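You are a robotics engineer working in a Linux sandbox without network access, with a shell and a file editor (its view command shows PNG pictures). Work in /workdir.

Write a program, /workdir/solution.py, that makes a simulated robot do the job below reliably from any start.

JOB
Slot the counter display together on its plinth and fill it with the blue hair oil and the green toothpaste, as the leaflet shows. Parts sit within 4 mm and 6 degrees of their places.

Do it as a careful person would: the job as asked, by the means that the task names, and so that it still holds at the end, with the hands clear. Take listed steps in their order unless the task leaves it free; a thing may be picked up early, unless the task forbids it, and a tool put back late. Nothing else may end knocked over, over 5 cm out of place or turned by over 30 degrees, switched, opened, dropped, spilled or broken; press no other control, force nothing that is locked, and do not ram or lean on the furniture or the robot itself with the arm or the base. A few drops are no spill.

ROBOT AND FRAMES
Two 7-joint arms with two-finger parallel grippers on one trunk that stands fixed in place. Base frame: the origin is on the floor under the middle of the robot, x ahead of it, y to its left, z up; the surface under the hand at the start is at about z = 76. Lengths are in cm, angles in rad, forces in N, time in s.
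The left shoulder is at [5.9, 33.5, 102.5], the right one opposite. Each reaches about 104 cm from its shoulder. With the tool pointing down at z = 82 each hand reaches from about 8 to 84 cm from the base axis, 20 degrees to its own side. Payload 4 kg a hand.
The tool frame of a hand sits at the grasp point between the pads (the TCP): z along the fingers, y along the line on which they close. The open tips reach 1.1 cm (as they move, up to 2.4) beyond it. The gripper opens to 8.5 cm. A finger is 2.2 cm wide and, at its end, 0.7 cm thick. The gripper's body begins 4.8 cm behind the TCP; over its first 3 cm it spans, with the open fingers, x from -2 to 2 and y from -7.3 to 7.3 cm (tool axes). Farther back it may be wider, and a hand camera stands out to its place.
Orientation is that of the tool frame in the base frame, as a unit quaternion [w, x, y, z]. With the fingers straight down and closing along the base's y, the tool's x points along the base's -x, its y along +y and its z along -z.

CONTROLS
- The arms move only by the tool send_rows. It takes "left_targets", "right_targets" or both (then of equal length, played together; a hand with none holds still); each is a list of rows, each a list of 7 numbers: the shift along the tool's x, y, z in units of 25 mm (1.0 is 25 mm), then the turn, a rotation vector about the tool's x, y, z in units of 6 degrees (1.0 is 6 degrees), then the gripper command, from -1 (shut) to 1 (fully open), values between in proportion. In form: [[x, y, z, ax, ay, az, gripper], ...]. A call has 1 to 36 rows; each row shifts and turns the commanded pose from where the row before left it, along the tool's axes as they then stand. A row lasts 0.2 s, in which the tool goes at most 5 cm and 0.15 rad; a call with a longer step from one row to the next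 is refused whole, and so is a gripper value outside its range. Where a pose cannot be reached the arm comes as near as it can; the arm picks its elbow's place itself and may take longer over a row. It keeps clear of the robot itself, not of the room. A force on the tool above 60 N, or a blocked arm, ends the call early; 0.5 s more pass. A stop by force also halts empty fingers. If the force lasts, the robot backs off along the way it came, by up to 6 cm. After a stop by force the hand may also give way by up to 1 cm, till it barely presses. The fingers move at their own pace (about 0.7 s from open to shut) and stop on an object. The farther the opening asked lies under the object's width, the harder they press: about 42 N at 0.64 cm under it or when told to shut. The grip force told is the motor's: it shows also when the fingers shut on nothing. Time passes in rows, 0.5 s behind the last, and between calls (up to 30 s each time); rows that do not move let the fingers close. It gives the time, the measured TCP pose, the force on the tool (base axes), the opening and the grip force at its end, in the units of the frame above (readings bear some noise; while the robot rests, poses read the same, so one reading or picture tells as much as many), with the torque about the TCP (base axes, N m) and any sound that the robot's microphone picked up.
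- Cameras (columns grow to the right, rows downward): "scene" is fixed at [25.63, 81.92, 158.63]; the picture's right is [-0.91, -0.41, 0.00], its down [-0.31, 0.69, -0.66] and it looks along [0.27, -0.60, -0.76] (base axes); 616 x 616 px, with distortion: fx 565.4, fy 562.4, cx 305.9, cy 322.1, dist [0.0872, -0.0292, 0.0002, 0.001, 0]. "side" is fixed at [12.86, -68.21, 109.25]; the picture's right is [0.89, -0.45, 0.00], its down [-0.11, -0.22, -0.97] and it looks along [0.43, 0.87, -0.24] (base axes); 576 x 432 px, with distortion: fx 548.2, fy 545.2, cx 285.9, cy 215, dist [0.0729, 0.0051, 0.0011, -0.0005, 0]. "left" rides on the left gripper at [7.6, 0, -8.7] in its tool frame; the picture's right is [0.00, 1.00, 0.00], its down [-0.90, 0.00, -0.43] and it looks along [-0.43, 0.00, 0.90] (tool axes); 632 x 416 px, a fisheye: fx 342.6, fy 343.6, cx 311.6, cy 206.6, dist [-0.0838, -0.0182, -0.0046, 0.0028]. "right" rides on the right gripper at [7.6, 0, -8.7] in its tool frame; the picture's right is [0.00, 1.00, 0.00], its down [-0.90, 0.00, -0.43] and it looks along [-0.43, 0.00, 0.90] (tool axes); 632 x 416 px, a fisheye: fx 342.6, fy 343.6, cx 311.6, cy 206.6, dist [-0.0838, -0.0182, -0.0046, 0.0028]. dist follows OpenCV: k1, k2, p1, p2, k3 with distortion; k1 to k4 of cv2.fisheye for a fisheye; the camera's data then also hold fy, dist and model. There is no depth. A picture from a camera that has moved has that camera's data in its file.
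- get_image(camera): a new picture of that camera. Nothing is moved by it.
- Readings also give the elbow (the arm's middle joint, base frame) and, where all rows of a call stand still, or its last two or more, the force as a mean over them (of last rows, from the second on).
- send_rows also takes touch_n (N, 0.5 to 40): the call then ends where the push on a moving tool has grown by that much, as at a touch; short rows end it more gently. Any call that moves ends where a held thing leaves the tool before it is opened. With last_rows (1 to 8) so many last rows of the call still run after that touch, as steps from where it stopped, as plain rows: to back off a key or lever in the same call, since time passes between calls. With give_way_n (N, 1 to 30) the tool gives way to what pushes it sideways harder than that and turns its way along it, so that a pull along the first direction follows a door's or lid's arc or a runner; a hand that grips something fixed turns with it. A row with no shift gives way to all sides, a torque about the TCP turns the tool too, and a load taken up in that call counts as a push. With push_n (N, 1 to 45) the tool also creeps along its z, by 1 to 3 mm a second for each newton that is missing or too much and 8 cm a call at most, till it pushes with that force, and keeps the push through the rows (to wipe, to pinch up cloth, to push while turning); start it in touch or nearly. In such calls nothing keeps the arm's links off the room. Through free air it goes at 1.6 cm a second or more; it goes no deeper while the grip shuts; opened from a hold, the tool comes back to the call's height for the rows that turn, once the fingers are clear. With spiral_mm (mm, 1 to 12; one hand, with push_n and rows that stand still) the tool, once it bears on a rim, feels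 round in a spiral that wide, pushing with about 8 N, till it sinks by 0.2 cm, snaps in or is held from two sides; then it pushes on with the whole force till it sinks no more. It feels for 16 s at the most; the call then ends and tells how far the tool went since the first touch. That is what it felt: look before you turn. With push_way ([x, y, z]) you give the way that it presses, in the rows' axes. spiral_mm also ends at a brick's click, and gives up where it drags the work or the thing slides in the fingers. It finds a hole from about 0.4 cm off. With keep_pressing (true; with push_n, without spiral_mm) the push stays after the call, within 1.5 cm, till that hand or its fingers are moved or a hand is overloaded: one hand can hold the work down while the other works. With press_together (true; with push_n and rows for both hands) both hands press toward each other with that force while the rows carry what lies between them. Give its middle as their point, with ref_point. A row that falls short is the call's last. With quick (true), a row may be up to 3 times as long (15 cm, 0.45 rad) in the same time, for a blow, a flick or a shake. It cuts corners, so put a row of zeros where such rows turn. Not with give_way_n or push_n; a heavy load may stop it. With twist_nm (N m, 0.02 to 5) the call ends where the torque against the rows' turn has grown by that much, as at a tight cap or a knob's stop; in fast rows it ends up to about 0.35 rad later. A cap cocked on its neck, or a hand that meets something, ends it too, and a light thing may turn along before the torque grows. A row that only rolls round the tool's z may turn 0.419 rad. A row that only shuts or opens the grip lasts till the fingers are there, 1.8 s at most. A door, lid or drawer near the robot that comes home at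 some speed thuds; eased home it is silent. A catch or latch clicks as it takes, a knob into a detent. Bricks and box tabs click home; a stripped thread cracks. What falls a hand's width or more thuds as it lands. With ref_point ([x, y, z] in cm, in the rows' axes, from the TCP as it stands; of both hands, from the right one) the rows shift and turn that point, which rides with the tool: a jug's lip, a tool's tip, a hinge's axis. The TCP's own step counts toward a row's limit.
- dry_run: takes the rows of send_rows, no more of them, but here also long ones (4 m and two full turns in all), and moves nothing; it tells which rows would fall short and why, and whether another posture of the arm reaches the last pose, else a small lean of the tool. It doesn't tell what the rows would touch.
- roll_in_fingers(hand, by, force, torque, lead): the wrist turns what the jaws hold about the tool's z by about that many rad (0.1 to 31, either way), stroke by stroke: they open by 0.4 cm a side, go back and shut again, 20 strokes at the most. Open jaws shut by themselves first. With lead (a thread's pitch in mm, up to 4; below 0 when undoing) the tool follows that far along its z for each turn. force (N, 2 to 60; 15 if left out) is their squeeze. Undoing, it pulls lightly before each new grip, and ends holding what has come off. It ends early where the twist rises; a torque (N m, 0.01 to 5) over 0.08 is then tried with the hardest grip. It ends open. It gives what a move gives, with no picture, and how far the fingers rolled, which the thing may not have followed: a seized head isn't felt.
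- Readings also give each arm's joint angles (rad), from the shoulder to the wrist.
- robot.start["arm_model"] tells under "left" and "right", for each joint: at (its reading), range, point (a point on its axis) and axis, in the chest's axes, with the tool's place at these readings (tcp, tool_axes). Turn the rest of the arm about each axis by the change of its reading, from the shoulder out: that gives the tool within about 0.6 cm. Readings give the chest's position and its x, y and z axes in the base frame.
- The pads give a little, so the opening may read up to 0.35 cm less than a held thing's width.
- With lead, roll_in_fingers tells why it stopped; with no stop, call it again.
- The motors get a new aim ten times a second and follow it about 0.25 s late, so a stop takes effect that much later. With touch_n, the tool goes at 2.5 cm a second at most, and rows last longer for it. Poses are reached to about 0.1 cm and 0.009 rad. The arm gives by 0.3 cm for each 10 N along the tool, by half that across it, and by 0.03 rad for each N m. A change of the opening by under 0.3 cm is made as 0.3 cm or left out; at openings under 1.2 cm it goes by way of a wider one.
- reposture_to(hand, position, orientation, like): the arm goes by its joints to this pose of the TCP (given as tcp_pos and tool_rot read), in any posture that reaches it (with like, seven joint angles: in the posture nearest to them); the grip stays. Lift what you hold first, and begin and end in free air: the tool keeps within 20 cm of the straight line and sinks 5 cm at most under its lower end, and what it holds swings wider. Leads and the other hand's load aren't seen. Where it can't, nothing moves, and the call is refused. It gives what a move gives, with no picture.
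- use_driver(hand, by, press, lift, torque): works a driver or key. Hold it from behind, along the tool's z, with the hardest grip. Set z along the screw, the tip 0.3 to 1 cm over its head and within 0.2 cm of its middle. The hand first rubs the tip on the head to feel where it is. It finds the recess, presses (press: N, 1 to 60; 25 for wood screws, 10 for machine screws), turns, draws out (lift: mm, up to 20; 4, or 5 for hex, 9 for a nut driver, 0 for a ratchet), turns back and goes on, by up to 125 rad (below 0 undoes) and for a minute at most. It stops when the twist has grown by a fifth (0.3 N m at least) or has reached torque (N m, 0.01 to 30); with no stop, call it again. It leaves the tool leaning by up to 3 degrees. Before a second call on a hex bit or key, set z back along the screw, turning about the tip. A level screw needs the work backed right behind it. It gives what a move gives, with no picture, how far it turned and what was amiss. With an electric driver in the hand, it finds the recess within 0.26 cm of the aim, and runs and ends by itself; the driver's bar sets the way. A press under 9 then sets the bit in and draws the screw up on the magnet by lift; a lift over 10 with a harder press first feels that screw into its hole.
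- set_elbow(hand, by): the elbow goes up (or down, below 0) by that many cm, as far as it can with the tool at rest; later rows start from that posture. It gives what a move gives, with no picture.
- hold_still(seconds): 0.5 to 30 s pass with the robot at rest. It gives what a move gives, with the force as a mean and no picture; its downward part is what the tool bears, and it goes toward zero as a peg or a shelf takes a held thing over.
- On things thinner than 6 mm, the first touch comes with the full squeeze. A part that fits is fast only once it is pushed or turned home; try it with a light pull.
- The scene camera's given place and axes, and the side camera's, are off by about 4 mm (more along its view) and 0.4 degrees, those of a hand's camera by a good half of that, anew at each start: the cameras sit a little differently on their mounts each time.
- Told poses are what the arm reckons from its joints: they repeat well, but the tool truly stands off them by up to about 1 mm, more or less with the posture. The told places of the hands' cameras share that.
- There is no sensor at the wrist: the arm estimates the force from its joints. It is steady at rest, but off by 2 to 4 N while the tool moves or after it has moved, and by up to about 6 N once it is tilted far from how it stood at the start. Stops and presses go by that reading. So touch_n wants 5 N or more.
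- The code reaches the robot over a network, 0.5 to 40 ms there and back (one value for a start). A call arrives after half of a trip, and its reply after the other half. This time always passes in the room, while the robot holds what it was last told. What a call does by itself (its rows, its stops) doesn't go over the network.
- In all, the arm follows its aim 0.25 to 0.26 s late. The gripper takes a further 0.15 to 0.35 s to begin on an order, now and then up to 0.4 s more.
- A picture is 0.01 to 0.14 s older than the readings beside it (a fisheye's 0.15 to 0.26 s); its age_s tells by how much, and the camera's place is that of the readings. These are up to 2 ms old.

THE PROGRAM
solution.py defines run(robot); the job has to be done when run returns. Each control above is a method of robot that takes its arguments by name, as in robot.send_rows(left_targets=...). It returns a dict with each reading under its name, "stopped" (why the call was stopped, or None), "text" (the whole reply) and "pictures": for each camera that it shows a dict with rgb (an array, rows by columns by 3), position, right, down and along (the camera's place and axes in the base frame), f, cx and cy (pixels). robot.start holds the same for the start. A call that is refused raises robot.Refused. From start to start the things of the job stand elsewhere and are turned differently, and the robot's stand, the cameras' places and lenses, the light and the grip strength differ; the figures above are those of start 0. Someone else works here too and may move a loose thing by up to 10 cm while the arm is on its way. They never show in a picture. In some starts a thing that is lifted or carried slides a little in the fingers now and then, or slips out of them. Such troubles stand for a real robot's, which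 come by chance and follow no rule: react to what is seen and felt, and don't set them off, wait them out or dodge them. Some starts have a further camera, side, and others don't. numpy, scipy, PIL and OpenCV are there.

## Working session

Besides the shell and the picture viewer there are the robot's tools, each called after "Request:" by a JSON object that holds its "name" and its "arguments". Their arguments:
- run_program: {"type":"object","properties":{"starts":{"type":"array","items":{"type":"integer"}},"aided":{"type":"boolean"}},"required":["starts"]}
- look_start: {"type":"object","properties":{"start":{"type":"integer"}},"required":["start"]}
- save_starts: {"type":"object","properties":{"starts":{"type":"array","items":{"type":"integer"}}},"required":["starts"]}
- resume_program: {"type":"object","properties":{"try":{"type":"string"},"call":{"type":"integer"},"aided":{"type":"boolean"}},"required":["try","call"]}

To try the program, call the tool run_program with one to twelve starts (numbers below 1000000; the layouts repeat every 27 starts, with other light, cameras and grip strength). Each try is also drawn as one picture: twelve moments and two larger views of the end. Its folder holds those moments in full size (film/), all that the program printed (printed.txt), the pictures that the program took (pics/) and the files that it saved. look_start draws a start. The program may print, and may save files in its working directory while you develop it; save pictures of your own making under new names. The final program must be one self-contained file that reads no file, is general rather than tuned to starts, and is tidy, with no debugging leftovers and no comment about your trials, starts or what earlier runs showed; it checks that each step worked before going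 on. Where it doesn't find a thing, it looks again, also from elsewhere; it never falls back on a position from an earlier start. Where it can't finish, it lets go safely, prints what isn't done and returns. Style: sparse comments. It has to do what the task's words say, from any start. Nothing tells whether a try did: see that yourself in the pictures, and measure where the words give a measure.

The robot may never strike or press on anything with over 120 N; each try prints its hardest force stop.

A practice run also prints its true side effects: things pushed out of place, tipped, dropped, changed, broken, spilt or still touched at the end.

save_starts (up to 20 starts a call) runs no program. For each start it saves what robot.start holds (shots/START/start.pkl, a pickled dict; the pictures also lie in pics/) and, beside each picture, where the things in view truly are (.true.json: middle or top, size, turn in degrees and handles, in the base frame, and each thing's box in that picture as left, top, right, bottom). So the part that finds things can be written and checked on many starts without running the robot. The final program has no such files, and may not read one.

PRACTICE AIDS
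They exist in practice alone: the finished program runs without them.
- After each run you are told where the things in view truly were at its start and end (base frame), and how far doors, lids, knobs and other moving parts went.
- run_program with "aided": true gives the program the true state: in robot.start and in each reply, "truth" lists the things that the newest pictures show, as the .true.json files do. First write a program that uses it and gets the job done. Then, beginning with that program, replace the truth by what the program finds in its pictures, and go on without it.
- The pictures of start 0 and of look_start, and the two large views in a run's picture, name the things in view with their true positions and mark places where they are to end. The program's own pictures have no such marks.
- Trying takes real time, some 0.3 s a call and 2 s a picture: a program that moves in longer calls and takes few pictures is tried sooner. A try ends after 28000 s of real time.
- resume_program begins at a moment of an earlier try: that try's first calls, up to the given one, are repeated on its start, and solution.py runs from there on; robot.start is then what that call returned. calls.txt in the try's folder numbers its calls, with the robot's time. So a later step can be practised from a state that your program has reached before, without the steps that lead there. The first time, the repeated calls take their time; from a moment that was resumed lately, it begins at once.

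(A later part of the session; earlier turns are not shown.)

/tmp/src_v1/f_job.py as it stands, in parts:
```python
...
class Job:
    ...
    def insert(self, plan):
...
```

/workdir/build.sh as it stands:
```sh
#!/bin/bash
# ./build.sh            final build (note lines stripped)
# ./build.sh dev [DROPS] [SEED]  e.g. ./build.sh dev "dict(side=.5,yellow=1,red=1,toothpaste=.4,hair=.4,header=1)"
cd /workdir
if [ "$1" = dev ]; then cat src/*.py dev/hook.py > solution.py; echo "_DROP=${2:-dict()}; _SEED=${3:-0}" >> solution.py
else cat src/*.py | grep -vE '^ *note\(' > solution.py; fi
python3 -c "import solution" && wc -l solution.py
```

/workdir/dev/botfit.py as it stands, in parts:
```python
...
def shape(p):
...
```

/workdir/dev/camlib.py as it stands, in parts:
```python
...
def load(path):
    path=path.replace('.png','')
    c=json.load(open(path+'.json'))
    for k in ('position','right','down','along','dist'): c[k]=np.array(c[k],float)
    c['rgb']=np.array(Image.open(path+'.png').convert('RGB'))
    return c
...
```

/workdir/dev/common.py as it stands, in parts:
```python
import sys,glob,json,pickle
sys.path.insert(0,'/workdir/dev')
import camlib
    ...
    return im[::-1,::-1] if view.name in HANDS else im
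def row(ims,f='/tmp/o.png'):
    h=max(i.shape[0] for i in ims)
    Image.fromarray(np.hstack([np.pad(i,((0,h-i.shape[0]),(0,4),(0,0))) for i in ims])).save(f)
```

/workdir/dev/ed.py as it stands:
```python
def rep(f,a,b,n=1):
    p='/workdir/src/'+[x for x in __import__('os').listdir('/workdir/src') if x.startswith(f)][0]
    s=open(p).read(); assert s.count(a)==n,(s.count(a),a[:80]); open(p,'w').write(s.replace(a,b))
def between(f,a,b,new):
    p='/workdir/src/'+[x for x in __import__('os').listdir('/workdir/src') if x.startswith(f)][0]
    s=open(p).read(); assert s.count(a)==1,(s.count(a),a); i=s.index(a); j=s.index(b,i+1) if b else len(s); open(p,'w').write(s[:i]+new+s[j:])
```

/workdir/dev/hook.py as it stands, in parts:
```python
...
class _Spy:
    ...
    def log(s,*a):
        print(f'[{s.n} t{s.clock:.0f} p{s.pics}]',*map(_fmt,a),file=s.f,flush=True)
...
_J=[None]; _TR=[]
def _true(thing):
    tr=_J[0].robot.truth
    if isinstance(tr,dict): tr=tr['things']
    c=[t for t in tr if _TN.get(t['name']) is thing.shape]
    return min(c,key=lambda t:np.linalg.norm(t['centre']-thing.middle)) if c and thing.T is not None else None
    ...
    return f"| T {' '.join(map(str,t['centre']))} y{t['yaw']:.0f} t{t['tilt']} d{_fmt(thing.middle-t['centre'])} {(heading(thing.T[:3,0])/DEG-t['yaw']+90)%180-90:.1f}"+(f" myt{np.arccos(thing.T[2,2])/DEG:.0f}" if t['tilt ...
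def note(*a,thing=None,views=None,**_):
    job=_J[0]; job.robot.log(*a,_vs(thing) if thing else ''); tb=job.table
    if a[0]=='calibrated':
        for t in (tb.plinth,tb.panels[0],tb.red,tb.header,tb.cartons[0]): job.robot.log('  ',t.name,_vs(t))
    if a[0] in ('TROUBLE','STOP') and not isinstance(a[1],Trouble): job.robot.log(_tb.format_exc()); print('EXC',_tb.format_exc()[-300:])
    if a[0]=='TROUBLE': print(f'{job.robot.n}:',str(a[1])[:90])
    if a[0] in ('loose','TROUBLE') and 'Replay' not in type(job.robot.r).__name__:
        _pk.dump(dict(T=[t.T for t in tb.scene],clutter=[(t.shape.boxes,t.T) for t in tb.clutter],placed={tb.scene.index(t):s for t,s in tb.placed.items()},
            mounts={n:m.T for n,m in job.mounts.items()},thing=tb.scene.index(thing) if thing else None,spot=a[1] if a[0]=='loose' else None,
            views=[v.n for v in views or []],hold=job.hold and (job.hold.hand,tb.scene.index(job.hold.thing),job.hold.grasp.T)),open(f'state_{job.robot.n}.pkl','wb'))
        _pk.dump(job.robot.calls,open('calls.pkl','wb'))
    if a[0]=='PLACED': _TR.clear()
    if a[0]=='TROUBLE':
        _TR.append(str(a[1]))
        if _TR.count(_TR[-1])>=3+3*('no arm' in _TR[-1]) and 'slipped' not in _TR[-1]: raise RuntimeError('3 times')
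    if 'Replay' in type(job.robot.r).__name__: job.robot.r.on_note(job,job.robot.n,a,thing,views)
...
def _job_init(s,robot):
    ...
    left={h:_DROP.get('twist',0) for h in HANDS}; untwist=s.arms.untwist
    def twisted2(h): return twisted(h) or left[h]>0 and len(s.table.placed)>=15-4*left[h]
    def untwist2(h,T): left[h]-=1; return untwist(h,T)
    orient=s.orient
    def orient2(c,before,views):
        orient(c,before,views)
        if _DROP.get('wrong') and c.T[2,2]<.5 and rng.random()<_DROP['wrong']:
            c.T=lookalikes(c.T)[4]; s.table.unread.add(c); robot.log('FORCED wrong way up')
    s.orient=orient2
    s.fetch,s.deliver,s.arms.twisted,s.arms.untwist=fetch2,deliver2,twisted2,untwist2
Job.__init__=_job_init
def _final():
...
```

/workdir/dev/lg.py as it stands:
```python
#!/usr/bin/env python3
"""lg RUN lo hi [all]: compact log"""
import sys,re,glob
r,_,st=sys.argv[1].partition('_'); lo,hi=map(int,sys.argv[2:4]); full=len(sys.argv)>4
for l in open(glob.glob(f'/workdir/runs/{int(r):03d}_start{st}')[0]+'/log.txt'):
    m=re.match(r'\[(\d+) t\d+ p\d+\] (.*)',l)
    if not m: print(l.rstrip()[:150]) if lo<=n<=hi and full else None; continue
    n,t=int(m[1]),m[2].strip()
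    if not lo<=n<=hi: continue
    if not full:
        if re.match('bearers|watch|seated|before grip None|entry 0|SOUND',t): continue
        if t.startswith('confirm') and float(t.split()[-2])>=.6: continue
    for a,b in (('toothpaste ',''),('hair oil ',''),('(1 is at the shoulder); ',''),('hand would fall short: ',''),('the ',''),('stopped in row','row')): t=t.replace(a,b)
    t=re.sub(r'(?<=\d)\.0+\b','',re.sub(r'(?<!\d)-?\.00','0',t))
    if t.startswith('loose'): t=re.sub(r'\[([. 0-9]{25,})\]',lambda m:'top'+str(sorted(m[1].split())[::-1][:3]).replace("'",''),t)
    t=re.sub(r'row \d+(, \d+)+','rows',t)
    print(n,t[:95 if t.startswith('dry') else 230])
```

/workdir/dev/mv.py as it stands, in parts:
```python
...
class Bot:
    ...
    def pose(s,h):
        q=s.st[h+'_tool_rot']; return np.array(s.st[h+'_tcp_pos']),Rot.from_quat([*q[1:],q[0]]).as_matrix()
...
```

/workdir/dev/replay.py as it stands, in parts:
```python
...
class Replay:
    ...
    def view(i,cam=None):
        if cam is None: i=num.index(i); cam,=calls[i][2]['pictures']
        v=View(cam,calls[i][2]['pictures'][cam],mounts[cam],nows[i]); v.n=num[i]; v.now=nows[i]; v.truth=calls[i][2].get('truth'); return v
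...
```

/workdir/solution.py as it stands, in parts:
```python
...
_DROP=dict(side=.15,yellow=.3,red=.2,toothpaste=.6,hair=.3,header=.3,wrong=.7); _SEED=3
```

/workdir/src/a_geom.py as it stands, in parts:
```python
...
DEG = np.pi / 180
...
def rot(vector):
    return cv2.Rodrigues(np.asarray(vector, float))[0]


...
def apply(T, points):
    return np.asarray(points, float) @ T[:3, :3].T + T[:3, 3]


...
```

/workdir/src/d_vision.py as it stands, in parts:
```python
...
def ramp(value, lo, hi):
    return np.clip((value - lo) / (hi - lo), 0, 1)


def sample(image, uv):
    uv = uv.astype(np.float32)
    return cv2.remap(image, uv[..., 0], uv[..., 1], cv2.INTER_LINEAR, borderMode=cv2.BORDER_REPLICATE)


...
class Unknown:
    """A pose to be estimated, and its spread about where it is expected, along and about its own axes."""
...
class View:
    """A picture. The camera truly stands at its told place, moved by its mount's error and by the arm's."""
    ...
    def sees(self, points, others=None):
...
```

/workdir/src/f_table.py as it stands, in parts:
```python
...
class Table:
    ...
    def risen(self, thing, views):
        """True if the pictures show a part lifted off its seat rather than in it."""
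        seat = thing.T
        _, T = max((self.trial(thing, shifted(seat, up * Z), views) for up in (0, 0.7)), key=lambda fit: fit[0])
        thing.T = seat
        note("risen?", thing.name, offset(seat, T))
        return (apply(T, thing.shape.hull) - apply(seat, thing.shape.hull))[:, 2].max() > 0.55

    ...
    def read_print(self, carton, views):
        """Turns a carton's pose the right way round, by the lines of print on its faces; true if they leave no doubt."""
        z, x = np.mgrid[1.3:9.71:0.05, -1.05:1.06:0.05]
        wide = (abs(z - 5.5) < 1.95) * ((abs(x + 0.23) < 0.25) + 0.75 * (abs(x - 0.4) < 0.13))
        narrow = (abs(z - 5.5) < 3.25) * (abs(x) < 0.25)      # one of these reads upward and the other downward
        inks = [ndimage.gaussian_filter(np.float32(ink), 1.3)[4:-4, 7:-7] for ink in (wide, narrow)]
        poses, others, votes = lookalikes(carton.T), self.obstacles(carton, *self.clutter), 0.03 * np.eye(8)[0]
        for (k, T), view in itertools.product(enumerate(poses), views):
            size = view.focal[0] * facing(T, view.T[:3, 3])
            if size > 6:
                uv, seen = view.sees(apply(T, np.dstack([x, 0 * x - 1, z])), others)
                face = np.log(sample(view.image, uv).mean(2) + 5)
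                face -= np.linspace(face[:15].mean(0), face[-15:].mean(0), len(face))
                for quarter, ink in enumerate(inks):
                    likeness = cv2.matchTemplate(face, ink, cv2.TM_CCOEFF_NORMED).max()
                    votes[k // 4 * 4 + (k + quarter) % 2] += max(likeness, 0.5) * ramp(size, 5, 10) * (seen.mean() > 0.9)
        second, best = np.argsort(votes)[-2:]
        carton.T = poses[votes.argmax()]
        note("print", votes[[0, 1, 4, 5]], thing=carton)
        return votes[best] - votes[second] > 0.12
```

```bash
cd /workdir && sed -n 1,150p src/d_vision.py && cat src/c_hand.py; grep -h "print" runs/032*/log.txt | cut -c1-140 | awk '!s[$1 $5 $6]++' | head -70
```

```text
# ---------------------------------------------------------------- pictures

# hue and its tolerance in degrees, saturation from and to, greatest brightness against the table cloth
COLOURS = {"red": (2, 11, 0.15, 0.4, 2), "wood": (26, 11, 0.12, 0.3, 2), "yellow": (47, 9, 0.2, 0.45, 2),
           "green": (102, 25, 0.14, 0.3, 2), "teal": (170, 17, 0.12, 0.3, 2), "blue": (204, 10, 0.22, 0.45, 2),
           "navy": (228, 15, 0.12, 0.36, 0.85)}


def ramp(value, lo, hi):
    return np.clip((value - lo) / (hi - lo), 0, 1)


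def sample(image, uv):
    uv = uv.astype(np.float32)
    return cv2.remap(image, uv[..., 0], uv[..., 1], cv2.INTER_LINEAR, borderMode=cv2.BORDER_REPLICATE)


def contrast(slope):
    tint = slope - slope.mean(-1, keepdims=True)
    return np.sqrt((slope ** 2).mean(-1) + 3 * (tint ** 2).mean(-1))


class Unknown:
    """A pose to be estimated, and its spread about where it is expected, along and about its own axes."""

    def __init__(self, T, spread):
        self.T, self.expected, self.spread = T.copy(), T.copy(), np.maximum(spread, 1e-5)


class View:
    """A picture. The camera truly stands at its told place, moved by its mount's error and by the arm's."""

    def __init__(self, name, picture, mount, readings):
        self.name, self.data, self.mount = name, picture, mount
        u, _, v = np.linalg.svd(np.c_[picture["right"], picture["down"], picture["along"]])
        self.told = pose(picture["position"], u @ v)
        self.sag = Unknown(np.eye(4), np.repeat([0.05, 0.0015], 3))
        self.focal = np.array([picture["f"], picture.get("fy", picture["f"])])
        self.centre = np.array([picture["cx"], picture["cy"]])
        self.size = np.array(picture["rgb"].shape[1::-1])
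        boxes = []
        for hand in HANDS:
            own = moved(tool_pose(readings, hand), finger_boxes(readings[hand + "_width"]))
            boxes += own if hand == name else arm_boxes(readings, hand)
        self.robot = Boxes(boxes)
        self.image = cv2.GaussianBlur(np.asarray(picture["rgb"], np.float32), (0, 0), 0.6)
        self.slopes = [cv2.Scharr(self.image, -1, dx, 1 - dx) / 32 for dx in (1, 0)]
        self.hsv = cv2.cvtColor(cv2.GaussianBlur(self.image, (0, 0), 0.5) / self.white(), cv2.COLOR_RGB2HSV)
        self.maps = {}

    @property
    def T(self):
        return self.told @ self.mount.T @ self.sag.T

    def white(self):
        uv, seen = self.project(lattice([box(35, 75, -30, 60, TABLE, TABLE)], 1.0))
        cloth = self.at(self.image, uv[seen]) if seen.sum() > 100 else self.image[::8, ::8].reshape(-1, 3)
        return np.maximum(np.median(cloth[cloth.min(1) >= np.percentile(cloth.min(1), 75)], 0), 30)

    def at(self, image, uv):
        uv = np.clip(np.round(uv), 0, self.size - 1).astype(int)
        return image[uv[..., 1], uv[..., 0]]

    def colour(self, name):
        if name not in self.maps:
            hue, tolerance, pale, full, bright = COLOURS[name]
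            off = np.abs((self.hsv[..., 0] - hue + 180) % 360 - 180)
            self.maps[name] = (ramp(off, 1.4 * tolerance, 0.7 * tolerance) * ramp(self.hsv[..., 1], pale, full)
                               * ramp(self.hsv[..., 2], bright + 0.2, bright) * ramp(self.hsv[..., 2], 0.04, 0.12))
        return self.maps[name]

    @cached_property
    def edge_distance(self):
        """For each of twelve directions, how far each pixel is from an edge that runs that way."""
        ways = [np.array([-np.sin(a), np.cos(a)], np.float32) for a in np.arange(12) * np.pi / 12]
        layers = np.array([contrast(x * self.slopes[0] + y * self.slopes[1]) for x, y in ways])
        pixels, least = np.dstack(np.meshgrid(*map(np.arange, self.size))), np.maximum(0.96 * layers.max(0), 4)
        plain = [layer < np.max([least, sample(layer, pixels + way), sample(layer, pixels - way)], 0) for layer, way in zip(layers, ways)]
        return np.array([cv2.distanceTransform(np.uint8(layer), cv2.DIST_L2, 3) for layer in plain])

    def project(self, points):
        q = apply(inv(self.T), points)
        k = np.r_[self.data.get("dist", []), np.zeros(5)]
        r = np.hypot(q[..., 0], q[..., 1]) + 1e-9
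        angle = np.arctan2(r, q[..., 2])
        if self.data.get("model") == "fisheye":
            a2 = angle ** 2
            flat = q[..., :2] * (angle * (1 + a2 * (k[0] + a2 * (k[1] + a2 * (k[2] + a2 * k[3])))) / r)[..., None]
        else:
            x, y = (q[..., i] / np.maximum(q[..., 2], 1e-3) for i in (0, 1))
            r2 = x * x + y * y
            gain = 1 + r2 * (k[0] + r2 * (k[1] + r2 * k[4]))
            flat = np.stack([x * gain + 2 * k[2] * x * y + k[3] * (r2 + 2 * x * x),
                             y * gain + k[2] * (r2 + 2 * y * y) + 2 * k[3] * x * y], -1)
        uv = flat * self.focal + self.centre
        return uv, (angle < 0.98) & (uv > 3).all(-1) & (uv < self.size - 4).all(-1)

    def cast(self, things):
        """For each pixel, the distance to the robot or the first of the things, and that thing's number or -1."""
        pixels = np.stack(np.meshgrid(*(np.arange(1, n, 3.0) for n in self.size)), -1)
        lens = np.array([[self.focal[0], 0, self.centre[0]], [0, self.focal[1], self.centre[1]], [0, 0, 1]])
        model = cv2.fisheye if self.data.get("model") == "fisheye" else cv2
        flat = model.undistortPoints(pixels.reshape(-1, 1, 2), lens, np.array(self.data.get("dist", np.zeros(4)), float))[:, 0]
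        far = apply(self.T, 300 * unit(np.c_[flat, np.ones(len(flat))]))
        depths = 300 * np.array([self.robot.hit(self.T[:3, 3], far, 0.2)] + [Boxes(t.boxes()).hit(self.T[:3, 3], far) for t in things])
        return [cv2.resize(layer.reshape(pixels.shape[:2]).astype(np.float32), self.size.tolist(), interpolation=cv2.INTER_NEAREST)
                for layer in (depths.min(0), depths.argmin(0) - 1)]

    def close_to(self, point):
        return np.linalg.norm(point - self.T[:3, 3]) < 45 and self.project(point)[1]

    def sees(self, points, others=None):
        uv, seen = self.project(points)
        eye = self.T[:3, 3]
        seen[seen] = ~self.robot.hide(eye, points[seen], 0.15)
        if others is not None:
            seen[seen] = ~others.hide(eye, points[seen], 0.08)
        return uv, seen


class Outline:
    """The edges of a shape that a view should show, and what the picture holds across each of them."""

    def __init__(self, view, shape, T, others, reach):
        self.view = view
        eye = apply(inv(T), view.T[:3, 3])
        sight = unit(eye - shape.points)
        front1, front2 = ((sight * n).sum(1) > 0 for n in (shape.n1, shape.n2))
        i = np.flatnonzero((front1 != front2) | (shape.sharp & front1))
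        i = i[~shape.solid.hide(eye, shape.points[i], -0.03)]
        uv, seen = view.sees(apply(T, shape.points[i]), others)
        i, self.uv = i[seen], uv[seen]
        self.local, self.count = shape.points[i], len(i)
        if self.count < 8:
            return
        self.points = apply(T, self.local)
        jacobian = np.stack([view.project(self.points + 0.01 * a)[0] - self.uv for a in (X, Y, Z)], -1) / 0.01
        along = np.einsum("nij,nj->ni", jacobian, shape.along[i] @ T[:3, :3].T)
        outward = np.einsum("nij,nj->ni", jacobian, shape.outward[i] @ T[:3, :3].T)
        normal = unit(along[:, ::-1] * [1, -1])
        self.normal = normal * np.where((normal * outward).sum(1) < 0, -1, 1)[:, None]
        self.gain = np.einsum("ni,nij->nj", self.normal, jacobian)
        self.zoom = np.maximum(np.linalg.norm(self.gain, axis=1) / 14, 1)
        beside = self.points + 2.5 * self.gain / (self.gain ** 2).sum(1, keepdims=True)
        self.rim = (front1 != front2)[i] & ~shape.solid.hide(eye, eye + 3 * (apply(inv(T), beside) - eye)) | shape.printed[i]
        self.weight = np.minimum(np.linalg.norm(along, axis=1) / 3, 1) * np.where(self.rim, 1, 0.5)
        self.steps = np.arange(-reach, reach + 0.1, 0.5)
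        across = self.uv[:, None] + self.steps[:, None] * self.normal[:, None]
        self.contrast = contrast(sum(sample(s, across) * self.normal[:, None, k, None] for k, s in enumerate(view.slopes)))

# ---------------------------------------------------------------- the robot's own shape

UPPER_ARM, FOREARM, WRIST = 42.1, 31.4, 31.0
LENS = np.array([7.6, 0, -8.7])
DOWN = np.diag([-1.0, 1, -1])


def tip(width):
    return np.sqrt(5.7 ** 2 - (width / 2 - 0.5) ** 2) - 3.26


def finger_boxes(width):
    y, z = width / 2, tip(width)
    boxes = []
    for s in (-1, 1):
        boxes += [box(-1.1, 1.1, s * y, s * (y + 0.7), z - 3.75, z),
                  box(-0.8, 0.8, s * (y + 0.7), s * (y + 1.3), z - 4.3, z - 0.6),
                  box(-1.4, 1.4, s * (y + 0.2), s * (y + 3.1), z - 5.7, z - 4.2),
                  beam((0, s * (y + 0.9), z - 5.2), (0, s * 1.3, -8.4), 1.9, 0.6),
                  beam((0, s * (y + 2.6), z - 5.3), (0, s * 6.3, z - 10), 1.2, 0.6)]
    return boxes + [box(-1.6, 1.6, -3, 3, -6.5, -5), box(-2, 2, -5, 5, -10, -6.5)]


BODY_BOXES = [box(-3.7, 3.7, -3.7, 3.7, -15, -9.5), box(-4, 4, -4, 4, -WRIST - 3, -15), box(0, 8, -4.7, 4.7, -19, -14.5),
              box(6.3, 10, -1.5, 1.5, -12.3, -8.1), box(3, 8, -0.8, 0.8, -14, -10.7), box(-5.6, -3.3, -1.6, 1.6, -12, -8.3)]


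def tool_pose(readings, hand):
    w, *xyz = readings[hand + "_tool_rot"]
    return pose(readings[hand + "_tcp_pos"], Rotation.from_quat([*xyz, w]).as_matrix())


def shoulder(hand):
    return np.array([5.9, 33.5 * SIDE[hand], 102.5])


def arm_boxes(readings, hand):
    T, elbow = tool_pose(readings, hand), np.array(readings[hand + "_elbow"])
    links = [beam(shoulder(hand) - 30 * Z, shoulder(hand), 6, 6), beam(shoulder(hand), elbow, 6.5, 6.5),
             beam(elbow, apply(T, -WRIST * Z), 6, 6), (pose(elbow), np.full(3, 6.5))]
    return moved(T, finger_boxes(readings[hand + "_width"]) + BODY_BOXES) + links

[360 t544 p98] print [1.54 1.10 1.51 1.18] | T 72.6 2.3 77.0 y-96 t90 d[.03 .14 -.11] -5.9 myt90
[364 t562 p99] print [2.04 1.60 2.01 1.68] | T 72.6 2.3 77.0 y-96 t90 d[.03 .14 -.11] -5.9 myt90
[371 t579 p100] print [2.43 1.87 2.40 1.99] | T 72.6 2.3 77.0 y-96 t90 d[.03 .14 -.11] -5.9 myt90
[417 t663 p110] print [.85 .50 .82 .52] | T 52.4 18.7 97.8 y-18 t1 d[.03 -.08 -.01] -0.8
[567 t872 p151] print [1.47 2.42 1.48 2.42] | T 56.4 2.0 77.0 y-45 t90 d[.03 -.06 -.08] 1.3 myt90
[571 t886 p152] print [3.22 1.94 3.19 1.98] | T 56.4 2.0 77.0 y-45 t90 d[.03 -.06 -.08] 1.3 myt90
[576 t896 p153] print [3.67 2.39 3.64 2.42] | T 56.4 2.0 77.0 y-45 t90 d[.03 -.06 -.08] 1.3 myt90
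[582 t913 p154] print [4.44 3.01 4.41 3.05] | T 56.4 2.0 77.0 y-45 t90 d[.03 -.06 -.08] 1.3 myt90
[627 t983 p164] print [.75 .48 .72 .54] | T 41.5 22.2 95.7 y162 t180 d[.09 -.00 .05] -0.2 myt0
[446 t704 p105] print [.74 .43 .51 .43] | T 60.2 -1.8 83.4 y-90 t33 d[.07 .01 .00] -0.1 myt34
[538 t830 p127] print [1.26 1.66 1.23 2.25] | T 57.4 30.9 76.9 y-177 t90 d[.00 .09 -.08] 0.0 myt90
[538 t830 p127] print [2.28 1.23 1.66 1.23] | T 57.4 30.9 76.9 y-177 t90 d[.00 .09 -.08] 0.0 myt90
[629 t964 p148] print [.28 .25 .25 .25] | T 67.1 0.5 79.5 y-72 t117 d[.12 -.07 -.10] 0.6 myt63
[633 t972 p149] print [.78 .75 .75 .75] | T 67.1 0.5 79.5 y-72 t117 d[.12 -.07 -.10] 0.6 myt63
[639 t986 p150] print [1.21 1.20 1.18 1.20] | T 67.1 0.5 79.5 y-72 t117 d[.12 -.07 -.10] 0.6 myt63
[645 t1000 p151] print [2.39 2.16 2.36 2.16] | T 67.1 0.5 79.5 y-72 t117 d[.12 -.07 -.10] 0.6 myt63
[691 t1077 p161] print [.56 .50 .53 .50] | T 49.2 24.1 95.8 y97 t0 d[.03 -.05 .01] -0.6
[343 t547 p85] print [.75 .42 .60 .42] | T 57.8 4.5 83.5 y-84 t34 d[-.01 .07 -.05] 0.1 myt34
[415 t612 p109] print [1.32 2.08 1.26 2.08] | T 67.4 5.1 77.0 y-151 t90 d[.09 -.02 .01] 30.2 myt90
[419 t620 p110] print [2.89 1.76 2.86 1.79] | T 67.4 5.1 77.0 y-151 t90 d[.09 -.02 .01] 30.2 myt90
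[481 t708 p124] print [.77 .47 .74 .47] | T 56.3 27.8 97.8 y94 t0 d[-.09 -.02 .12] -0.2
[567 t851 p137] print [1.16 .88 1.56 .88] | T 77.5 -12.9 78.8 y-98 t110 d[.02 -.10 -.12] 0.5 myt110
[567 t851 p137] print [1.59 .88 1.13 .88] | T 77.5 -12.9 78.8 y-98 t110 d[.02 -.10 -.12] 0.5 myt110
[626 t953 p149] print [.54 .50 .87 .50] | T 60.7 17.1 95.7 y-78 t179 d[.09 .03 .06] -0.9 myt180
[718 t1084 p170] print [.03 .00 .00 .00] | T 73.9 2.6 79.6 y-81 t119 d[.19 .03 -.15] 0.3 myt61
[723 t1098 p171] print [.71 .50 .91 .50] | T 73.9 2.6 79.6 y-81 t119 d[.19 .03 -.15] 0.3 myt119
[723 t1098 p171] print [.94 .50 .68 .50] | T 73.9 2.6 79.6 y-81 t119 d[.19 .03 -.15] 0.3 myt119
```

```bash
cd /workdir && cat > /tmp/e.py <<'E'
import sys; sys.path.insert(0,'/workdir/dev')
from ed import *
rep('f','''        return (apply(T, thing.shape.hull) - apply(seat, thing.shape.hull))[:, 2].max() > 0.55''',
'''        spine = thing.shape.hull * [1, 0, 1]
        return (apply(T, spine) - apply(seat, spine))[:, 2].max() > 0.55''')
rep('f','''        """True if the pictures show a part lifted off its seat rather than in it."""''','''        """True if the pictures show a shelf lifted off its seat rather than in it."""''')
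rep('f','''            if size > 6:
                uv, seen = view.sees(apply(T, np.dstack([x, 0 * x - 1, z])), others)
                face = np.log(sample(view.image, uv).mean(2) + 5)
                face -= np.linspace(face[:15].mean(0), face[-15:].mean(0), len(face))
                for quarter, ink in enumerate(inks):
                    likeness = cv2.matchTemplate(face, ink, cv2.TM_CCOEFF_NORMED).max()
                    votes[k // 4 * 4 + (k + quarter) % 2] += max(likeness, 0.5) * ramp(size, 5, 10) * (seen.mean() > 0.9)
''','''            uv, seen = view.sees(apply(T, np.dstack([x, 0 * x - 1, z])), others)
            face = np.log(sample(view.image, uv).mean(2) + 5)
            blanks = [face[end].mean(0) for end in (slice(15), slice(-15, None)) if seen[end].mean() > 0.8]
            note("face", k, size, thing=carton, patch=(view.n, sample(view.image, uv), seen, T, view.T)) if size > 3 and seen.mean() > .3 else None
            if size > 6 and blanks and seen[wide > 0].mean() > 0.9:
                face = seen * (face - np.linspace(blanks[0], blanks[-1], len(face), dtype=np.float32))
                for quarter, ink in enumerate(inks):
                    likeness = cv2.matchTemplate(face, ink, cv2.TM_CCOEFF_NORMED).max()
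                    votes[k // 4 * 4 + (k + quarter) % 2] += max(likeness, 0.5) * ramp(size, 5, 10)
''')
s=open('/workdir/dev/hook.py').read()
s=s.replace('''def note(*a,thing=None,views=None,**_):
    job=_J[0];''','''_FACES=[]
def note(*a,thing=None,views=None,patch=None,**_):
    if patch:
        _FACES.append((_J[0].robot.n,a[1],a[2],patch[0],np.uint8(patch[1]),*patch[2:],_true(thing))); return _pk.dump(_FACES,open('faces.pkl','wb'))
    job=_J[0];''')
s=s.replace('''    s.orient=orient2
''','''    s.orient=orient2
    if _DROP.get('unread'): s.table.unread|=set(s.table.cartons)
''')
open('/workdir/dev/hook.py','w').write(s)
E
python3 /tmp/e.py && ./build.sh dev "dict(unread=1,toothpaste=.45)" 4 && python3 dev/lint.py && cat > /tmp/t.py <<'E'
import sys,pickle; sys.path.insert(0,'/workdir/dev')
from common import *
import glob
st=pickle.load(open('/workdir/shots/3/start.pkl','rb'))
tb=Table(); c=tb.cartons[0]
import json
tr=json.load(open(glob.glob('/workdir/shots/3/pics/*right.true.json')[0])); tr=tr['things'] if isinstance(tr,dict) else tr
t=[t for t in tr if 'carton' in t['name']][0]; print(t)
c.T=pose(np.array(t['centre'])-5.5*Z,rot(t['yaw']*DEG*Z))
vs=[View(n,p,Unknown(np.eye(4),np.ones(6)),st) for n,p in st['pictures'].items()]
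import time; t0=time.time(); print(tb.read_print(c,vs),time.time()-t0)
E
python3 /tmp/t.py
```

```text
2143 solution.py
undefined shape in top
undefined pinch in top
undefined side in top
undefined tilt in top
odd attrs ['as_matrix', 'as_quat', 'as_rotvec', 'create_group', 'default_rng', 'dry_run', 'format_exc', 'from_matrix', 'from_quat', 'from_rotvec', 'gaussian_filter', 'gaussian_filter1d', 'get_image', 'getrusage', 'hold_still', 'islice', 'map_coordinates', 'on_note', 'process_time', 'product', 'reposture_to', 'ru_maxrss', 'send_rows', 'sub', 'time']
unused ['__getattr__', 'first']
unused local search {'score'}
unused local strip {'s'}
{'name': 'green toothpaste carton', 'centre': [62.9, -1.8, 82.1], 'size': [2.1, 1.9, 11.0], 'yaw': -91.0, 'tilt': 0, 'foot_top_z': [76.6, 87.6], 'box': [444, 221, 491, 278]}Traceback (most recent call last):
  File "/tmp/t.py", line 11, in <module>
    import time; t0=time.time(); print(tb.read_print(c,vs),time.time()-t0)
                                       ~~~~~~~~~~~~~^^^^^^
  File "/workdir/src/f_table.py", line 292, in read_print
    note("face", k, size, thing=carton, patch=(view.n, sample(view.image, uv), seen, T, view.T)) if size > 3 and seen.mean() > .3 else None
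                                               ^^^^^^
AttributeError: 'View' object has no attribute 'n'
```

```bash
cd /workdir && sed -i 's/^import time;/View.n=0; import time;/' /tmp/t.py && python3 /tmp/t.py
```

```text
{'name': 'green toothpaste carton', 'centre': [62.9, -1.8, 82.1], 'size': [2.1, 1.9, 11.0], 'yaw': -91.0, 'tilt': 0, 'foot_top_z': [76.6, 87.6], 'box': [444, 221, 491, 278]}
False 0.4126574993133545
```

Request:
{"name": "run_program", "arguments": {"starts": [135,147,160,163], "aided": true}}

```text
start 135: the program ran to its end; ended at 1588 s after 1080 calls; force stops 0; side effects: none; picture: runs/033_start135/film.png
truly, at the start (base frame, cm): display plinth middle [48.3, 18.1, 77.1], turned 161.0 degrees; blue side panel middle [54.1, 48.0, 84.8], turned -102.0 degrees; blue side panel middle [52.4, 40.2, 84.8], turned -102.0 degrees; red shelf middle [41.9, -12.6, 77.8], turned -82.0 degrees; yellow shelf middle [49.4, -11.5, 77.8], turned -82.0 degrees; header card middle [36.5, 47.8, 80.2], turned -96.0 degrees; blue hair oil bottle middle [62.2, -2.2, 81.8], turned -101.0 degrees; green toothpaste carton middle [68.1, -3.4, 82.1], turned -101.0 degrees; blue hair oil bottle middle [61.3, -6.9, 81.8], turned -101.0 degrees; green toothpaste carton middle [67.2, -8.1, 82.1], turned -101.0 degrees; blue hair oil bottle middle [60.4, -11.6, 81.8], turned -101.0 degrees; green toothpaste carton middle [66.3, -12.8, 82.1], turned -101.0 degrees; blue hair oil bottle middle [59.4, -16.4, 81.8], turned -101.0 degrees; green toothpaste carton middle [65.3, -17.5, 82.1], turned -101.0 degrees; blue hair oil bottle middle [58.5, -21.1, 81.8], turned -101.0 degrees; green toothpaste carton middle [64.4, -22.2, 82.1],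 turned -101.0 degrees
truly, at the end (base frame, cm): display plinth middle [48.3, 18.1, 77.1], turned 161.0 degrees; blue side panel middle [58.6, 14.6, 84.8], turned -19.0 degrees; blue side panel middle [38.1, 21.6, 84.8], turned -19.0 degrees; red shelf middle [47.3, 15.0, 81.4], turned -19.0 degrees; yellow shelf middle [48.8, 19.7, 83.4], turned -18.0 degrees; header card middle [50.0, 22.9, 92.8], turned 161.0 degrees; blue hair oil bottle middle [54.4, 12.5, 83.4], turned -19.0 degrees; green toothpaste carton middle [56.0, 17.3, 83.7], turned -18.0 degrees; blue hair oil bottle middle [50.8, 13.7, 83.4], turned -19.0 degrees; green toothpaste carton middle [52.4, 18.5, 83.7], turned 161.0 degrees; blue hair oil bottle middle [47.2, 14.9, 83.4], turned -19.0 degrees; green toothpaste carton middle [48.9, 19.7, 83.7], turned 162.0 degrees; blue hair oil bottle middle [43.6, 16.2, 83.4], turned -25.0 degrees; green toothpaste carton middle [45.2, 20.9, 83.7], turned -19.0 degrees; blue hair oil bottle middle [40.1, 17.4, 83.4], turned -18.0 degrees; green toothpaste carton middle [41.7, 22.1, 83.7], turned -19.0 degrees
249: the toothpaste carton slipped out of the fingers
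401: the toothpaste carton slipped out of the fingers
623: the toothpaste carton slipped out of the fingers
placed 15 worst [.16 6.00]

start 147: the program ran to its end; ended at 1457 s after 1005 calls; force stops 0; side effects: none; picture: runs/033_start147/film.png
truly, at the start (base frame, cm): display plinth middle [54.9, 23.9, 77.1], turned -86.0 degrees; blue side panel middle [52.9, 50.7, 84.8], turned -87.0 degrees; blue side panel middle [53.3, 42.7, 84.8], turned -87.0 degrees; red shelf middle [41.0, -6.7, 77.8], turned -90.0 degrees; yellow shelf middle [48.6, -6.6, 77.8], turned -90.0 degrees; header card middle [36.7, 54.4, 80.2], turned -87.0 degrees; blue hair oil bottle middle [56.8, 2.5, 81.8], turned -92.0 degrees; green toothpaste carton middle [62.8, 2.4, 82.1], turned -92.0 degrees; blue hair oil bottle middle [56.7, -2.3, 81.8], turned -92.0 degrees; green toothpaste carton middle [62.7, -2.4, 82.1], turned -92.0 degrees; blue hair oil bottle middle [56.6, -7.1, 81.8], turned -92.0 degrees; green toothpaste carton middle [62.6, -7.2, 82.1], turned -92.0 degrees; blue hair oil bottle middle [56.5, -11.9, 81.8], turned -92.0 degrees; green toothpaste carton middle [62.5, -12.0, 82.1], turned -92.0 degrees; blue hair oil bottle middle [56.3, -16.7, 81.8], turned -92.0 degrees; green toothpaste carton middle [62.3, -16.8, 82.1], turned -92.0 degrees
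truly, at the end (base frame, cm): display plinth middle [54.9, 23.9, 77.1], turned -87.0 degrees; blue side panel middle [54.2, 34.6, 84.8], turned -87.0 degrees; blue side panel middle [55.5, 13.1, 84.8], turned -87.0 degrees; red shelf middle [51.6, 23.6, 81.4], turned -86.0 degrees; yellow shelf middle [56.5, 23.9, 83.4], turned -86.0 degrees; header card middle [59.9, 24.1, 92.8], turned -86.0 degrees; blue hair oil bottle middle [51.2, 31.3, 83.4], turned -87.0 degrees; green toothpaste carton middle [56.1, 31.4, 83.7], turned -86.0 degrees; blue hair oil bottle middle [51.3, 27.3, 83.4], turned -86.0 degrees; green toothpaste carton middle [56.3, 27.7, 83.7], turned 94.0 degrees; blue hair oil bottle middle [51.5, 23.6, 83.4], turned -85.0 degrees; green toothpaste carton middle [56.5, 24.0, 83.7], turned -86.0 degrees; blue hair oil bottle middle [51.9, 19.8, 83.4], turned -86.0 degrees; green toothpaste carton middle [56.8, 20.1, 83.7], turned -85.0 degrees; blue hair oil bottle middle [52.0, 16.1, 83.4], turned -86.0 degrees; green toothpaste carton middle [57.1, 16.4, 83.7], turned -86.0 degrees
307: the toothpaste carton slipped out of the fingers
442: the toothpaste carton slipped out of the fingers
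545: the toothpaste carton slipped out of the fingers
placed 15 worst [.24 2.00]

start 160: the program ran to its end; ended at 1218 s after 826 calls; force stops 0; side effects: none; picture: runs/033_start160/film.png
truly, at the start (base frame, cm): display plinth middle [55.1, 28.5, 77.1], turned -88.0 degrees; blue side panel middle [54.1, 56.4, 84.8], turned -98.0 degrees; blue side panel middle [53.0, 48.5, 84.8], turned -98.0 degrees; red shelf middle [41.9, -8.0, 77.8], turned -94.0 degrees; yellow shelf middle [49.5, -8.5, 77.8], turned -94.0 degrees; header card middle [37.1, 51.6, 80.2], turned -100.0 degrees; blue hair oil bottle middle [57.9, 6.9, 81.8], turned -86.0 degrees; green toothpaste carton middle [63.9, 7.3, 82.1], turned -86.0 degrees; blue hair oil bottle middle [58.3, 2.1, 81.8], turned -86.0 degrees; green toothpaste carton middle [64.3, 2.5, 82.1], turned -86.0 degrees; blue hair oil bottle middle [58.6, -2.7, 81.8], turned -86.0 degrees; green toothpaste carton middle [64.6, -2.3, 82.1], turned -86.0 degrees; blue hair oil bottle middle [58.9, -7.5, 81.8], turned -86.0 degrees; green toothpaste carton middle [64.9, -7.0, 82.1], turned -86.0 degrees; blue hair oil bottle middle [59.3, -12.2, 81.8], turned -86.0 degrees; green toothpaste carton middle [65.3, -11.8, 82.1], turned -86.0 degrees
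truly, at the end (base frame, cm): display plinth middle [55.1, 28.5, 77.1], turned -88.0 degrees; blue side panel middle [54.6, 39.3, 84.8], turned -88.0 degrees; blue side panel middle [55.4, 17.7, 84.8], turned -88.0 degrees; red shelf middle [51.7, 28.4, 81.4], turned -88.0 degrees; yellow shelf middle [56.7, 28.5, 83.4], turned -88.0 degrees; header card middle [60.1, 28.6, 92.8], turned -88.0 degrees; blue hair oil bottle middle [51.4, 36.0, 83.4], turned -88.0 degrees; green toothpaste carton middle [56.5, 36.1, 83.7], turned -88.0 degrees; blue hair oil bottle middle [51.6, 32.1, 83.4], turned -88.0 degrees; green toothpaste carton middle [56.5, 32.4, 83.7], turned -87.0 degrees; blue hair oil bottle middle [51.8, 28.3, 83.4], turned -88.0 degrees; green toothpaste carton middle [56.7, 28.5, 83.7], turned -87.0 degrees; blue hair oil bottle middle [51.8, 24.6, 83.4], turned -87.0 degrees; green toothpaste carton middle [57.0, 24.7, 83.7], turned -87.0 degrees; blue hair oil bottle middle [52.0, 20.8, 83.4], turned -87.0 degrees; green toothpaste carton middle [57.0, 21.0, 83.7], turned -87.0 degrees
313: the toothpaste carton slipped out of the fingers
placed 15 worst [.17 1.00]

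start 163: the program ran to its end; ended at 1181 s after 814 calls; force stops 0; side effects: none; picture: runs/033_start163/film.png
truly, at the start (base frame, cm): display plinth middle [50.8, 20.7, 77.1], turned 40.0 degrees; blue side panel middle [57.4, 50.3, 84.8], turned -97.0 degrees; blue side panel middle [56.4, 42.4, 84.8], turned -97.0 degrees; red shelf middle [46.8, -9.0, 77.8], turned -83.0 degrees; yellow shelf middle [54.3, -8.0, 77.8], turned -83.0 degrees; header card middle [40.3, 48.5, 80.2], turned -86.0 degrees; blue hair oil bottle middle [63.1, -1.3, 81.8], turned -86.0 degrees; green toothpaste carton middle [69.1, -0.9, 82.1], turned -86.0 degrees; blue hair oil bottle middle [63.4, -6.1, 81.8], turned -86.0 degrees; green toothpaste carton middle [69.4, -5.7, 82.1], turned -86.0 degrees; blue hair oil bottle middle [63.8, -10.9, 81.8], turned -86.0 degrees; green toothpaste carton middle [69.8, -10.5, 82.1], turned -86.0 degrees; blue hair oil bottle middle [64.1, -15.7, 81.8], turned -86.0 degrees; green toothpaste carton middle [70.1, -15.3, 82.1], turned -86.0 degrees; blue hair oil bottle middle [64.4, -20.5, 81.8], turned -86.0 degrees; green toothpaste carton middle [70.4, -20.1, 82.1], turned -86.0 degrees
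truly, at the end (base frame, cm): display plinth middle [50.8, 20.7, 77.1], turned 40.0 degrees; blue side panel middle [59.0, 27.7, 84.8], turned -140.0 degrees; blue side panel middle [42.5, 13.7, 84.8], turned -140.0 degrees; red shelf middle [48.6, 23.3, 81.4], turned -140.0 degrees; yellow shelf middle [51.8, 19.4, 83.4], turned -140.0 degrees; header card middle [54.1, 16.7, 92.8], turned -140.0 degrees; blue hair oil bottle middle [54.4, 28.1, 83.4], turned 40.0 degrees; green toothpaste carton middle [57.6, 24.3, 83.7], turned -141.0 degrees; blue hair oil bottle middle [51.5, 25.8, 83.4], turned 40.0 degrees; green toothpaste carton middle [54.7, 21.8, 83.7], turned -140.0 degrees; blue hair oil bottle middle [48.6, 23.3, 83.4], turned 40.0 degrees; green toothpaste carton middle [51.8, 19.3, 83.7], turned -140.0 degrees; blue hair oil bottle middle [45.7, 20.8, 83.4], turned 40.0 degrees; green toothpaste carton middle [48.8, 17.0, 83.7], turned -140.0 degrees; blue hair oil bottle middle [42.8, 18.4, 83.4], turned 40.0 degrees; green toothpaste carton middle [46.0, 14.5, 83.7], turned 40.0 degrees
233: the toothpaste carton slipped out of the fingers
placed 15 worst [.19 1.00]
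```

```bash
cd /workdir; grep -h "print" runs/033*/log.txt | cut -c1-140 | awk '!s[$1 $5 $6]++' | head -50; grep -n "PLACED hair" runs/033_start135/log.txt | cut -c1-150
```

```text
[268 t398 p71] print [1.52 2.46 1.45 2.46] | T 59.0 3.6 77.0 y149 t90 d[.06 .02 .01] 2.8 myt90
[275 t421 p72] print [3.29 1.99 3.26 1.95] | T 59.0 3.6 77.0 y149 t90 d[.06 .02 .01] 2.8 myt90
[281 t436 p73] print [4.63 2.99 4.60 2.95] | T 59.0 3.6 77.0 y149 t90 d[.06 .02 .01] 2.8 myt90
[330 t518 p84] print [1.03 .70 1.11 .70] | T 56.1 17.5 92.1 y-18 t180 d[-.02 -.04 .10] -0.3 myt180
[420 t656 p105] print [.83 .52 .94 .52] | T 43.0 1.7 76.9 y-47 t90 d[-.00 -.06 .04] -0.2 myt90
[426 t673 p106] print [1.89 1.03 1.48 1.03] | T 43.0 1.7 76.9 y-47 t90 d[-.00 -.06 .04] -0.2 myt90
[470 t743 p116] print [1.14 .70 1.08 .70] | T 52.4 18.6 95.8 y162 t0 d[-.02 .01 .04] -0.3
[525 t822 p130] print [.79 .50 .76 .50] | T 48.7 19.7 95.8 y162 t0 d[.03 -.03 .07] -0.1
[574 t887 p144] print [1.13 .70 1.05 .76] | T 45.1 21.0 95.8 y-18 t1 d[.08 -.02 .02] -0.2
[640 t972 p161] print [1.43 2.47 1.40 1.96] | T 52.8 -7.0 76.9 y-126 t90 d[-.00 -.06 .02] 0.4 myt90
[640 t972 p161] print [2.50 1.40 1.96 1.40] | T 52.8 -7.0 76.9 y-126 t90 d[-.00 -.06 .02] 0.4 myt90
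[687 t1046 p172] print [.94 .66 .86 .62] | T 41.5 22.0 95.7 y-18 t1 d[-.01 .05 .09] -0.4
[256 t366 p72] print [.73 .44 .70 .44] | T 56.2 31.6 92.3 y-86 t0 d[.00 .03 .01] -0.6
[324 t461 p89] print [.93 1.06 .90 1.06] | T 56.9 8.4 77.0 y-42 t90 d[.04 -.11 .00] -43.9 myt90
[328 t476 p90] print [1.59 1.40 1.56 1.40] | T 56.9 8.4 77.0 y-42 t90 d[.04 -.11 .00] -43.9 myt90
[332 t486 p91] print [1.59 1.40 1.56 1.40] | T 56.9 8.4 77.0 y-42 t90 d[.04 -.11 .00] -43.9 myt90
[396 t587 p105] print [.68 .44 .65 .44] | T 56.5 27.9 97.7 y93 t0 d[-.02 -.00 .09] 0.4
[493 t740 p127] print [.91 .50 .88 .50] | T 56.8 24.1 95.7 y-86 t1 d[-.00 -.06 -.00] -0.2
[563 t833 p144] print [2.18 1.68 1.84 1.56] | T 59.7 -9.8 83.3 y-100 t44 d[.08 -.04 -.05] 4.4 myt44
[642 t953 p161] print [.98 .65 .95 .63] | T 56.9 20.2 95.7 y-86 t0 d[.00 -.02 .07] -0.1
[703 t1031 p179] print [1.12 .74 1.09 .75] | T 57.0 16.4 97.7 y-86 t1 d[.04 .03 .05] -0.3
[264 t426 p72] print [.72 .46 .69 .46] | T 56.6 36.1 92.3 y-88 t0 d[-.07 .04 .04] -0.4
[366 t581 p97] print [1.07 .64 1.04 .67] | T 56.6 32.4 95.7 y-88 t0 d[.07 .00 .05] -0.4
[417 t648 p111] print [1.06 .62 1.03 .64] | T 56.8 28.6 95.8 y-88 t1 d[.11 -.03 -.02] 0.3
[467 t714 p125] print [.89 .50 .86 .50] | T 56.9 24.7 95.8 y-88 t1 d[.13 .01 .06] 0.3
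[517 t778 p139] print [1.14 .67 1.05 .72] | T 57.2 20.9 97.7 y-87 t0 d[.03 .04 .08] -0.4
[283 t424 p72] print [.95 .50 .65 .50] | T 57.6 24.3 92.4 y-140 t1 d[.06 .00 -.02] 0.3
[337 t491 p86] print [.86 .51 .83 .54] | T 54.7 21.9 95.7 y-140 t0 d[.05 -.09 .07] 0.3
[388 t565 p100] print [.92 .66 .84 .66] | T 51.8 19.4 98.0 y-140 t0 d[.08 -.04 -.05] -0.3
[447 t655 p114] print [.81 .66 .72 .66] | T 48.9 16.9 97.8 y-140 t0 d[.05 .03 -.00] -0.0
[502 t732 p128] print [1.07 .61 1.00 .61] | T 46.1 14.6 97.4 y40 t0 d[-.06 -.09 -.02] 0.0
333:[758 t1136 p192] PLACED hair oil bottle 2 | T 54.4 12.5 83.4 y-19 t0 d[-.02 .09 .11] 0.0
355:[800 t1191 p204] PLACED hair oil bottle 1 | T 50.8 13.7 83.4 y-18 t0 d[-.03 .09 .15] -0.9
380:[846 t1256 p216] PLACED hair oil bottle 0 | T 47.2 14.9 83.4 y-19 t0 d[.08 -.00 .08] 0.3
453:[969 t1424 p244] PLACED hair oil bottle -1 | T 43.7 16.2 83.4 y-25 t0 d[.18 -.15 .04] 6.5
477:[1015 t1493 p256] PLACED hair oil bottle -2 | T 40.1 17.4 83.4 y-18 t0 d[.07 -.02 .10] -0.7
```

```bash
cd /workdir && python3 dev/lg.py 33_135 846 970 | cut -c1-200; cat > /tmp/f.py <<'E'
import pickle,glob,numpy as np,cv2
rows=[]
for r in sorted(glob.glob('/workdir/runs/033*/faces.pkl')):
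    F=pickle.load(open(r,'rb')); done=set(); ims=[]
    for n,k,size,vn,im,seen,T,vT,tr in F:
        if k>3 or size<5: continue
        key=(vn,tuple(np.round(T[:3,1],1)))
        if key in done: continue
        done.add(key)
        im=np.clip(im*1.0/np.percentile(im,99)*255,0,255).astype(np.uint8)[::-1].copy(); im[~seen[::-1],0]=255
        im=cv2.copyMakeBorder(im,22,0,0,3,cv2.BORDER_CONSTANT)
        cv2.putText(im,f'{n}',(0,9),0,.35,(255,255,255)); cv2.putText(im,f'{k} {size:.0f}',(0,20),0,.35,(255,255,0)); ims.append(im)
    rows.append(np.hstack(ims))
W=max(r.shape[1] for r in rows); out=np.vstack([np.pad(r,((0,0),(0,W-r.shape[1]),(0,0))) for r in rows])
cv2.imwrite('/tmp/o.png',cv2.resize(out[...,::-1],None,fx=1.2,fy=1.2)); print(out.shape)
E
python3 /tmp/f.py
```

```text
846 PLACED bottle 0 | T 47.2 14.9 83.4 y-19 t0 d[.08 0 .08] 0.3
849 plan bottle right -1 .13 [0 0 9.60] [0 0 -1] 298.85 True
861 gripped 1.47 37.60 [.50 -1 -.50] | T 59.4 -16.4 81.9 y-101 t1 d[-.01 .03 .04] -0.2
866 load <-.17 .08 .60|0.4 1.4 0.1> [.64 .79] [.82] | T 59.5 -16.3 88.1 y-101 t1 d[-.10 .05 -.19] -0.3
866 lifted True
874 load <-.01 0 .35|-0 0.6 -0.4> [.80 .92]  | T 43.7 16.1 95.1 y-19 t0 d[.05 -.02 .03] 0.8
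875 entry None | T 43.7 16 87.6 y-19 t0 d[-.01 .01 .04] 0.3
878 load <.01 .01 .01|-0.1 0 -0.5> [.97 .93]  | T 43.8 16.1 87.6 y-19 t0 d[-.01 -.06 -.01] 0.8
878 risen? red shelf <0 .01 .05|3.2 -0.2 0>
882 down [0 0 0] .05 [-.10 -1.60 2.10] | T 43.6 16.1 83.5 y-20 t0 d[.08 -.06 -.03] 1.3
885 load <-.11 .01 0|-0.9 1.5 -10.1> [.55 .56] [.66] | T 43.6 16.1 83.5 y-20 t0 d[.09 -.13 -.08] 11.4
885 risen? red shelf <0 .02 .05|5 -0.2 0.1>
889 load <.04 .02 .02|0.5 -0.6 0.9> [.90 .89]  | T 43.7 16.1 88.6 y-20 t1 d[.03 -.10 -.02] 10.5
889 risen? red shelf <-.01 .03 .12|5.7 -0.1 0.1>
897 load <.01 -.01 -.03|0 -0.3 0.6> [.94 .92]  | T 43.7 16.1 95.5 y-28 t1 d[.01 -.13 -.05] 9
898 entry None | T 43.7 16.2 87.5 y-28 t1 d[.04 -.12 .04] 9.5
901 load <0 .06 .01|0.1 0.2 0.6> [.87 .84]  | T 43.8 16.2 87.6 y-28 t1 d[-.01 -.17 .01] 8.8
903 down [0 0 0] 3.51 [0 -.20 1.10] | T 43.7 16.1 86.9 y-27 t1 d[-.01 -.13 0] 8.3
905 down [.16 0 0] 3.48 [-.40 -.70 -.10] | T 43.9 16.1 86.9 y-27 t1 d[-.02 -.17 -.03] 8.3
908 down [-.16 0 0] 3.51 [.50 -.50 2.40] | T 43.6 16.2 86.9 y-27 t1 d[-.04 -.13 0] 8.9
910 down [0 .16 0] 3.52 [0 -.50 .20] | T 43.8 16.3 86.9 y-27 t1 d[-.03 -.19 .01] 8.3
913 down [0 -.16 0] 3.54 [.50 -.40 1.20] | T 43.7 16 87 y-27 t1 d[.03 -.17 -.07] 8.3
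917 load <.02 -.04 .02|0.1 0.3 0.3> [.87 .85]  | T 43.7 16 88.6 y-27 t1 d[.05 -.16 -.02] 8
917 risen? red shelf <-.01 0 .11|-2.2 -0.4 0>
918 entry None | T 43.6 16.2 87.6 y-27 t1 d[.11 -.08 -.06] 8.6
921 load <-.01 0 0|-0 0.1 0.5> [.91 .88]  | T 43.7 16.2 87.6 y-27 t1 d[.01 -.08 -.01] 8.1
921 risen? red shelf <0 -.01 .13|-1.7 -1.1 -0>
925 down [0 0 0] 3.47 [0 -1.40 2.10] | T 43.7 16.2 86.9 y-26 t2 d[.05 -.11 -.03] 7.6
927 down [0 0 .12] 3.46 [-.50 -.50 .70] | T 43.7 16.3 86.9 y-20 t2 d[.05 -.16 -.04] 8.3
930 down [0 0 -.12] 3.49 [.60 -.80 1.10] | T 43.7 16.3 86.9 y-34 t2 d[.10 -.15 -.01] 8.5
934 down [.20 .20 0] 3.50 [-.90 .50 2.10] | T 43.9 16.3 86.9 y-27 t1 d[.07 -.12 0] 8.5
938 down [-.20 -.20 0] 3.55 [-.10 -.30 -.10] | T 43.5 16.1 87 y-27 t1 d[.06 -.14 -.05] 8.5
942 down [.20 -.20 0] 3.52 [.50 -1.40 1] | T 43.8 15.9 87 y-27 t1 d[.06 -.11 -.08] 8
945 down [-.20 .20 0] 3.51 [.30 -.60 .40] | T 43.6 16.5 87 y-27 t2 d[.03 -.08 -.09] 8.5
949 load <-.03 .01 -.03|-0 -0.4 0.6> [.92 .91]  | T 43.5 16.5 88.6 y-27 t2 d[.05 -.08 -.03] 7.9
949 risen? red shelf <.04 0 .12|-3.7 -0.2 0>
950 entry None | T 43.8 16.2 87.7 y-26 t1 d[-.05 -.08 -.06] 7.4
953 load <.05 0 .01|-0.1 0.4 0> [.89 .87]  | T 43.8 16.2 87.6 y-26 t1 d[.02 -.12 0] 7.4
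953 risen? red shelf <0 0 .11|-2.2 -0.6 -0>
956 down [0 0 0] 3.50 [-.70 -1.10 1.80] | T 43.7 16.2 86.9 y-26 t2 d[.10 -.11 0] 7.4
961 down [.16 0 0] .06 [.10 -.50 2] | T 43.7 16.2 83.5 y-26 t2 d[.06 -.15 -.04] 7.4
964 load <-.03 -.06 -.05|-0.8 1.5 -0> [.88 .90]  | T 43.7 16.2 83.5 y-26 t2 d[.15 -.22 -.05] 7.4
964 risen? red shelf <-.05 .01 .01|2.9 0.3 -0>
969 PLACED bottle -1 | T 43.7 16.2 83.4 y-25 t0 d[.18 -.15 .04] 6.5
(764, 966, 3)
```

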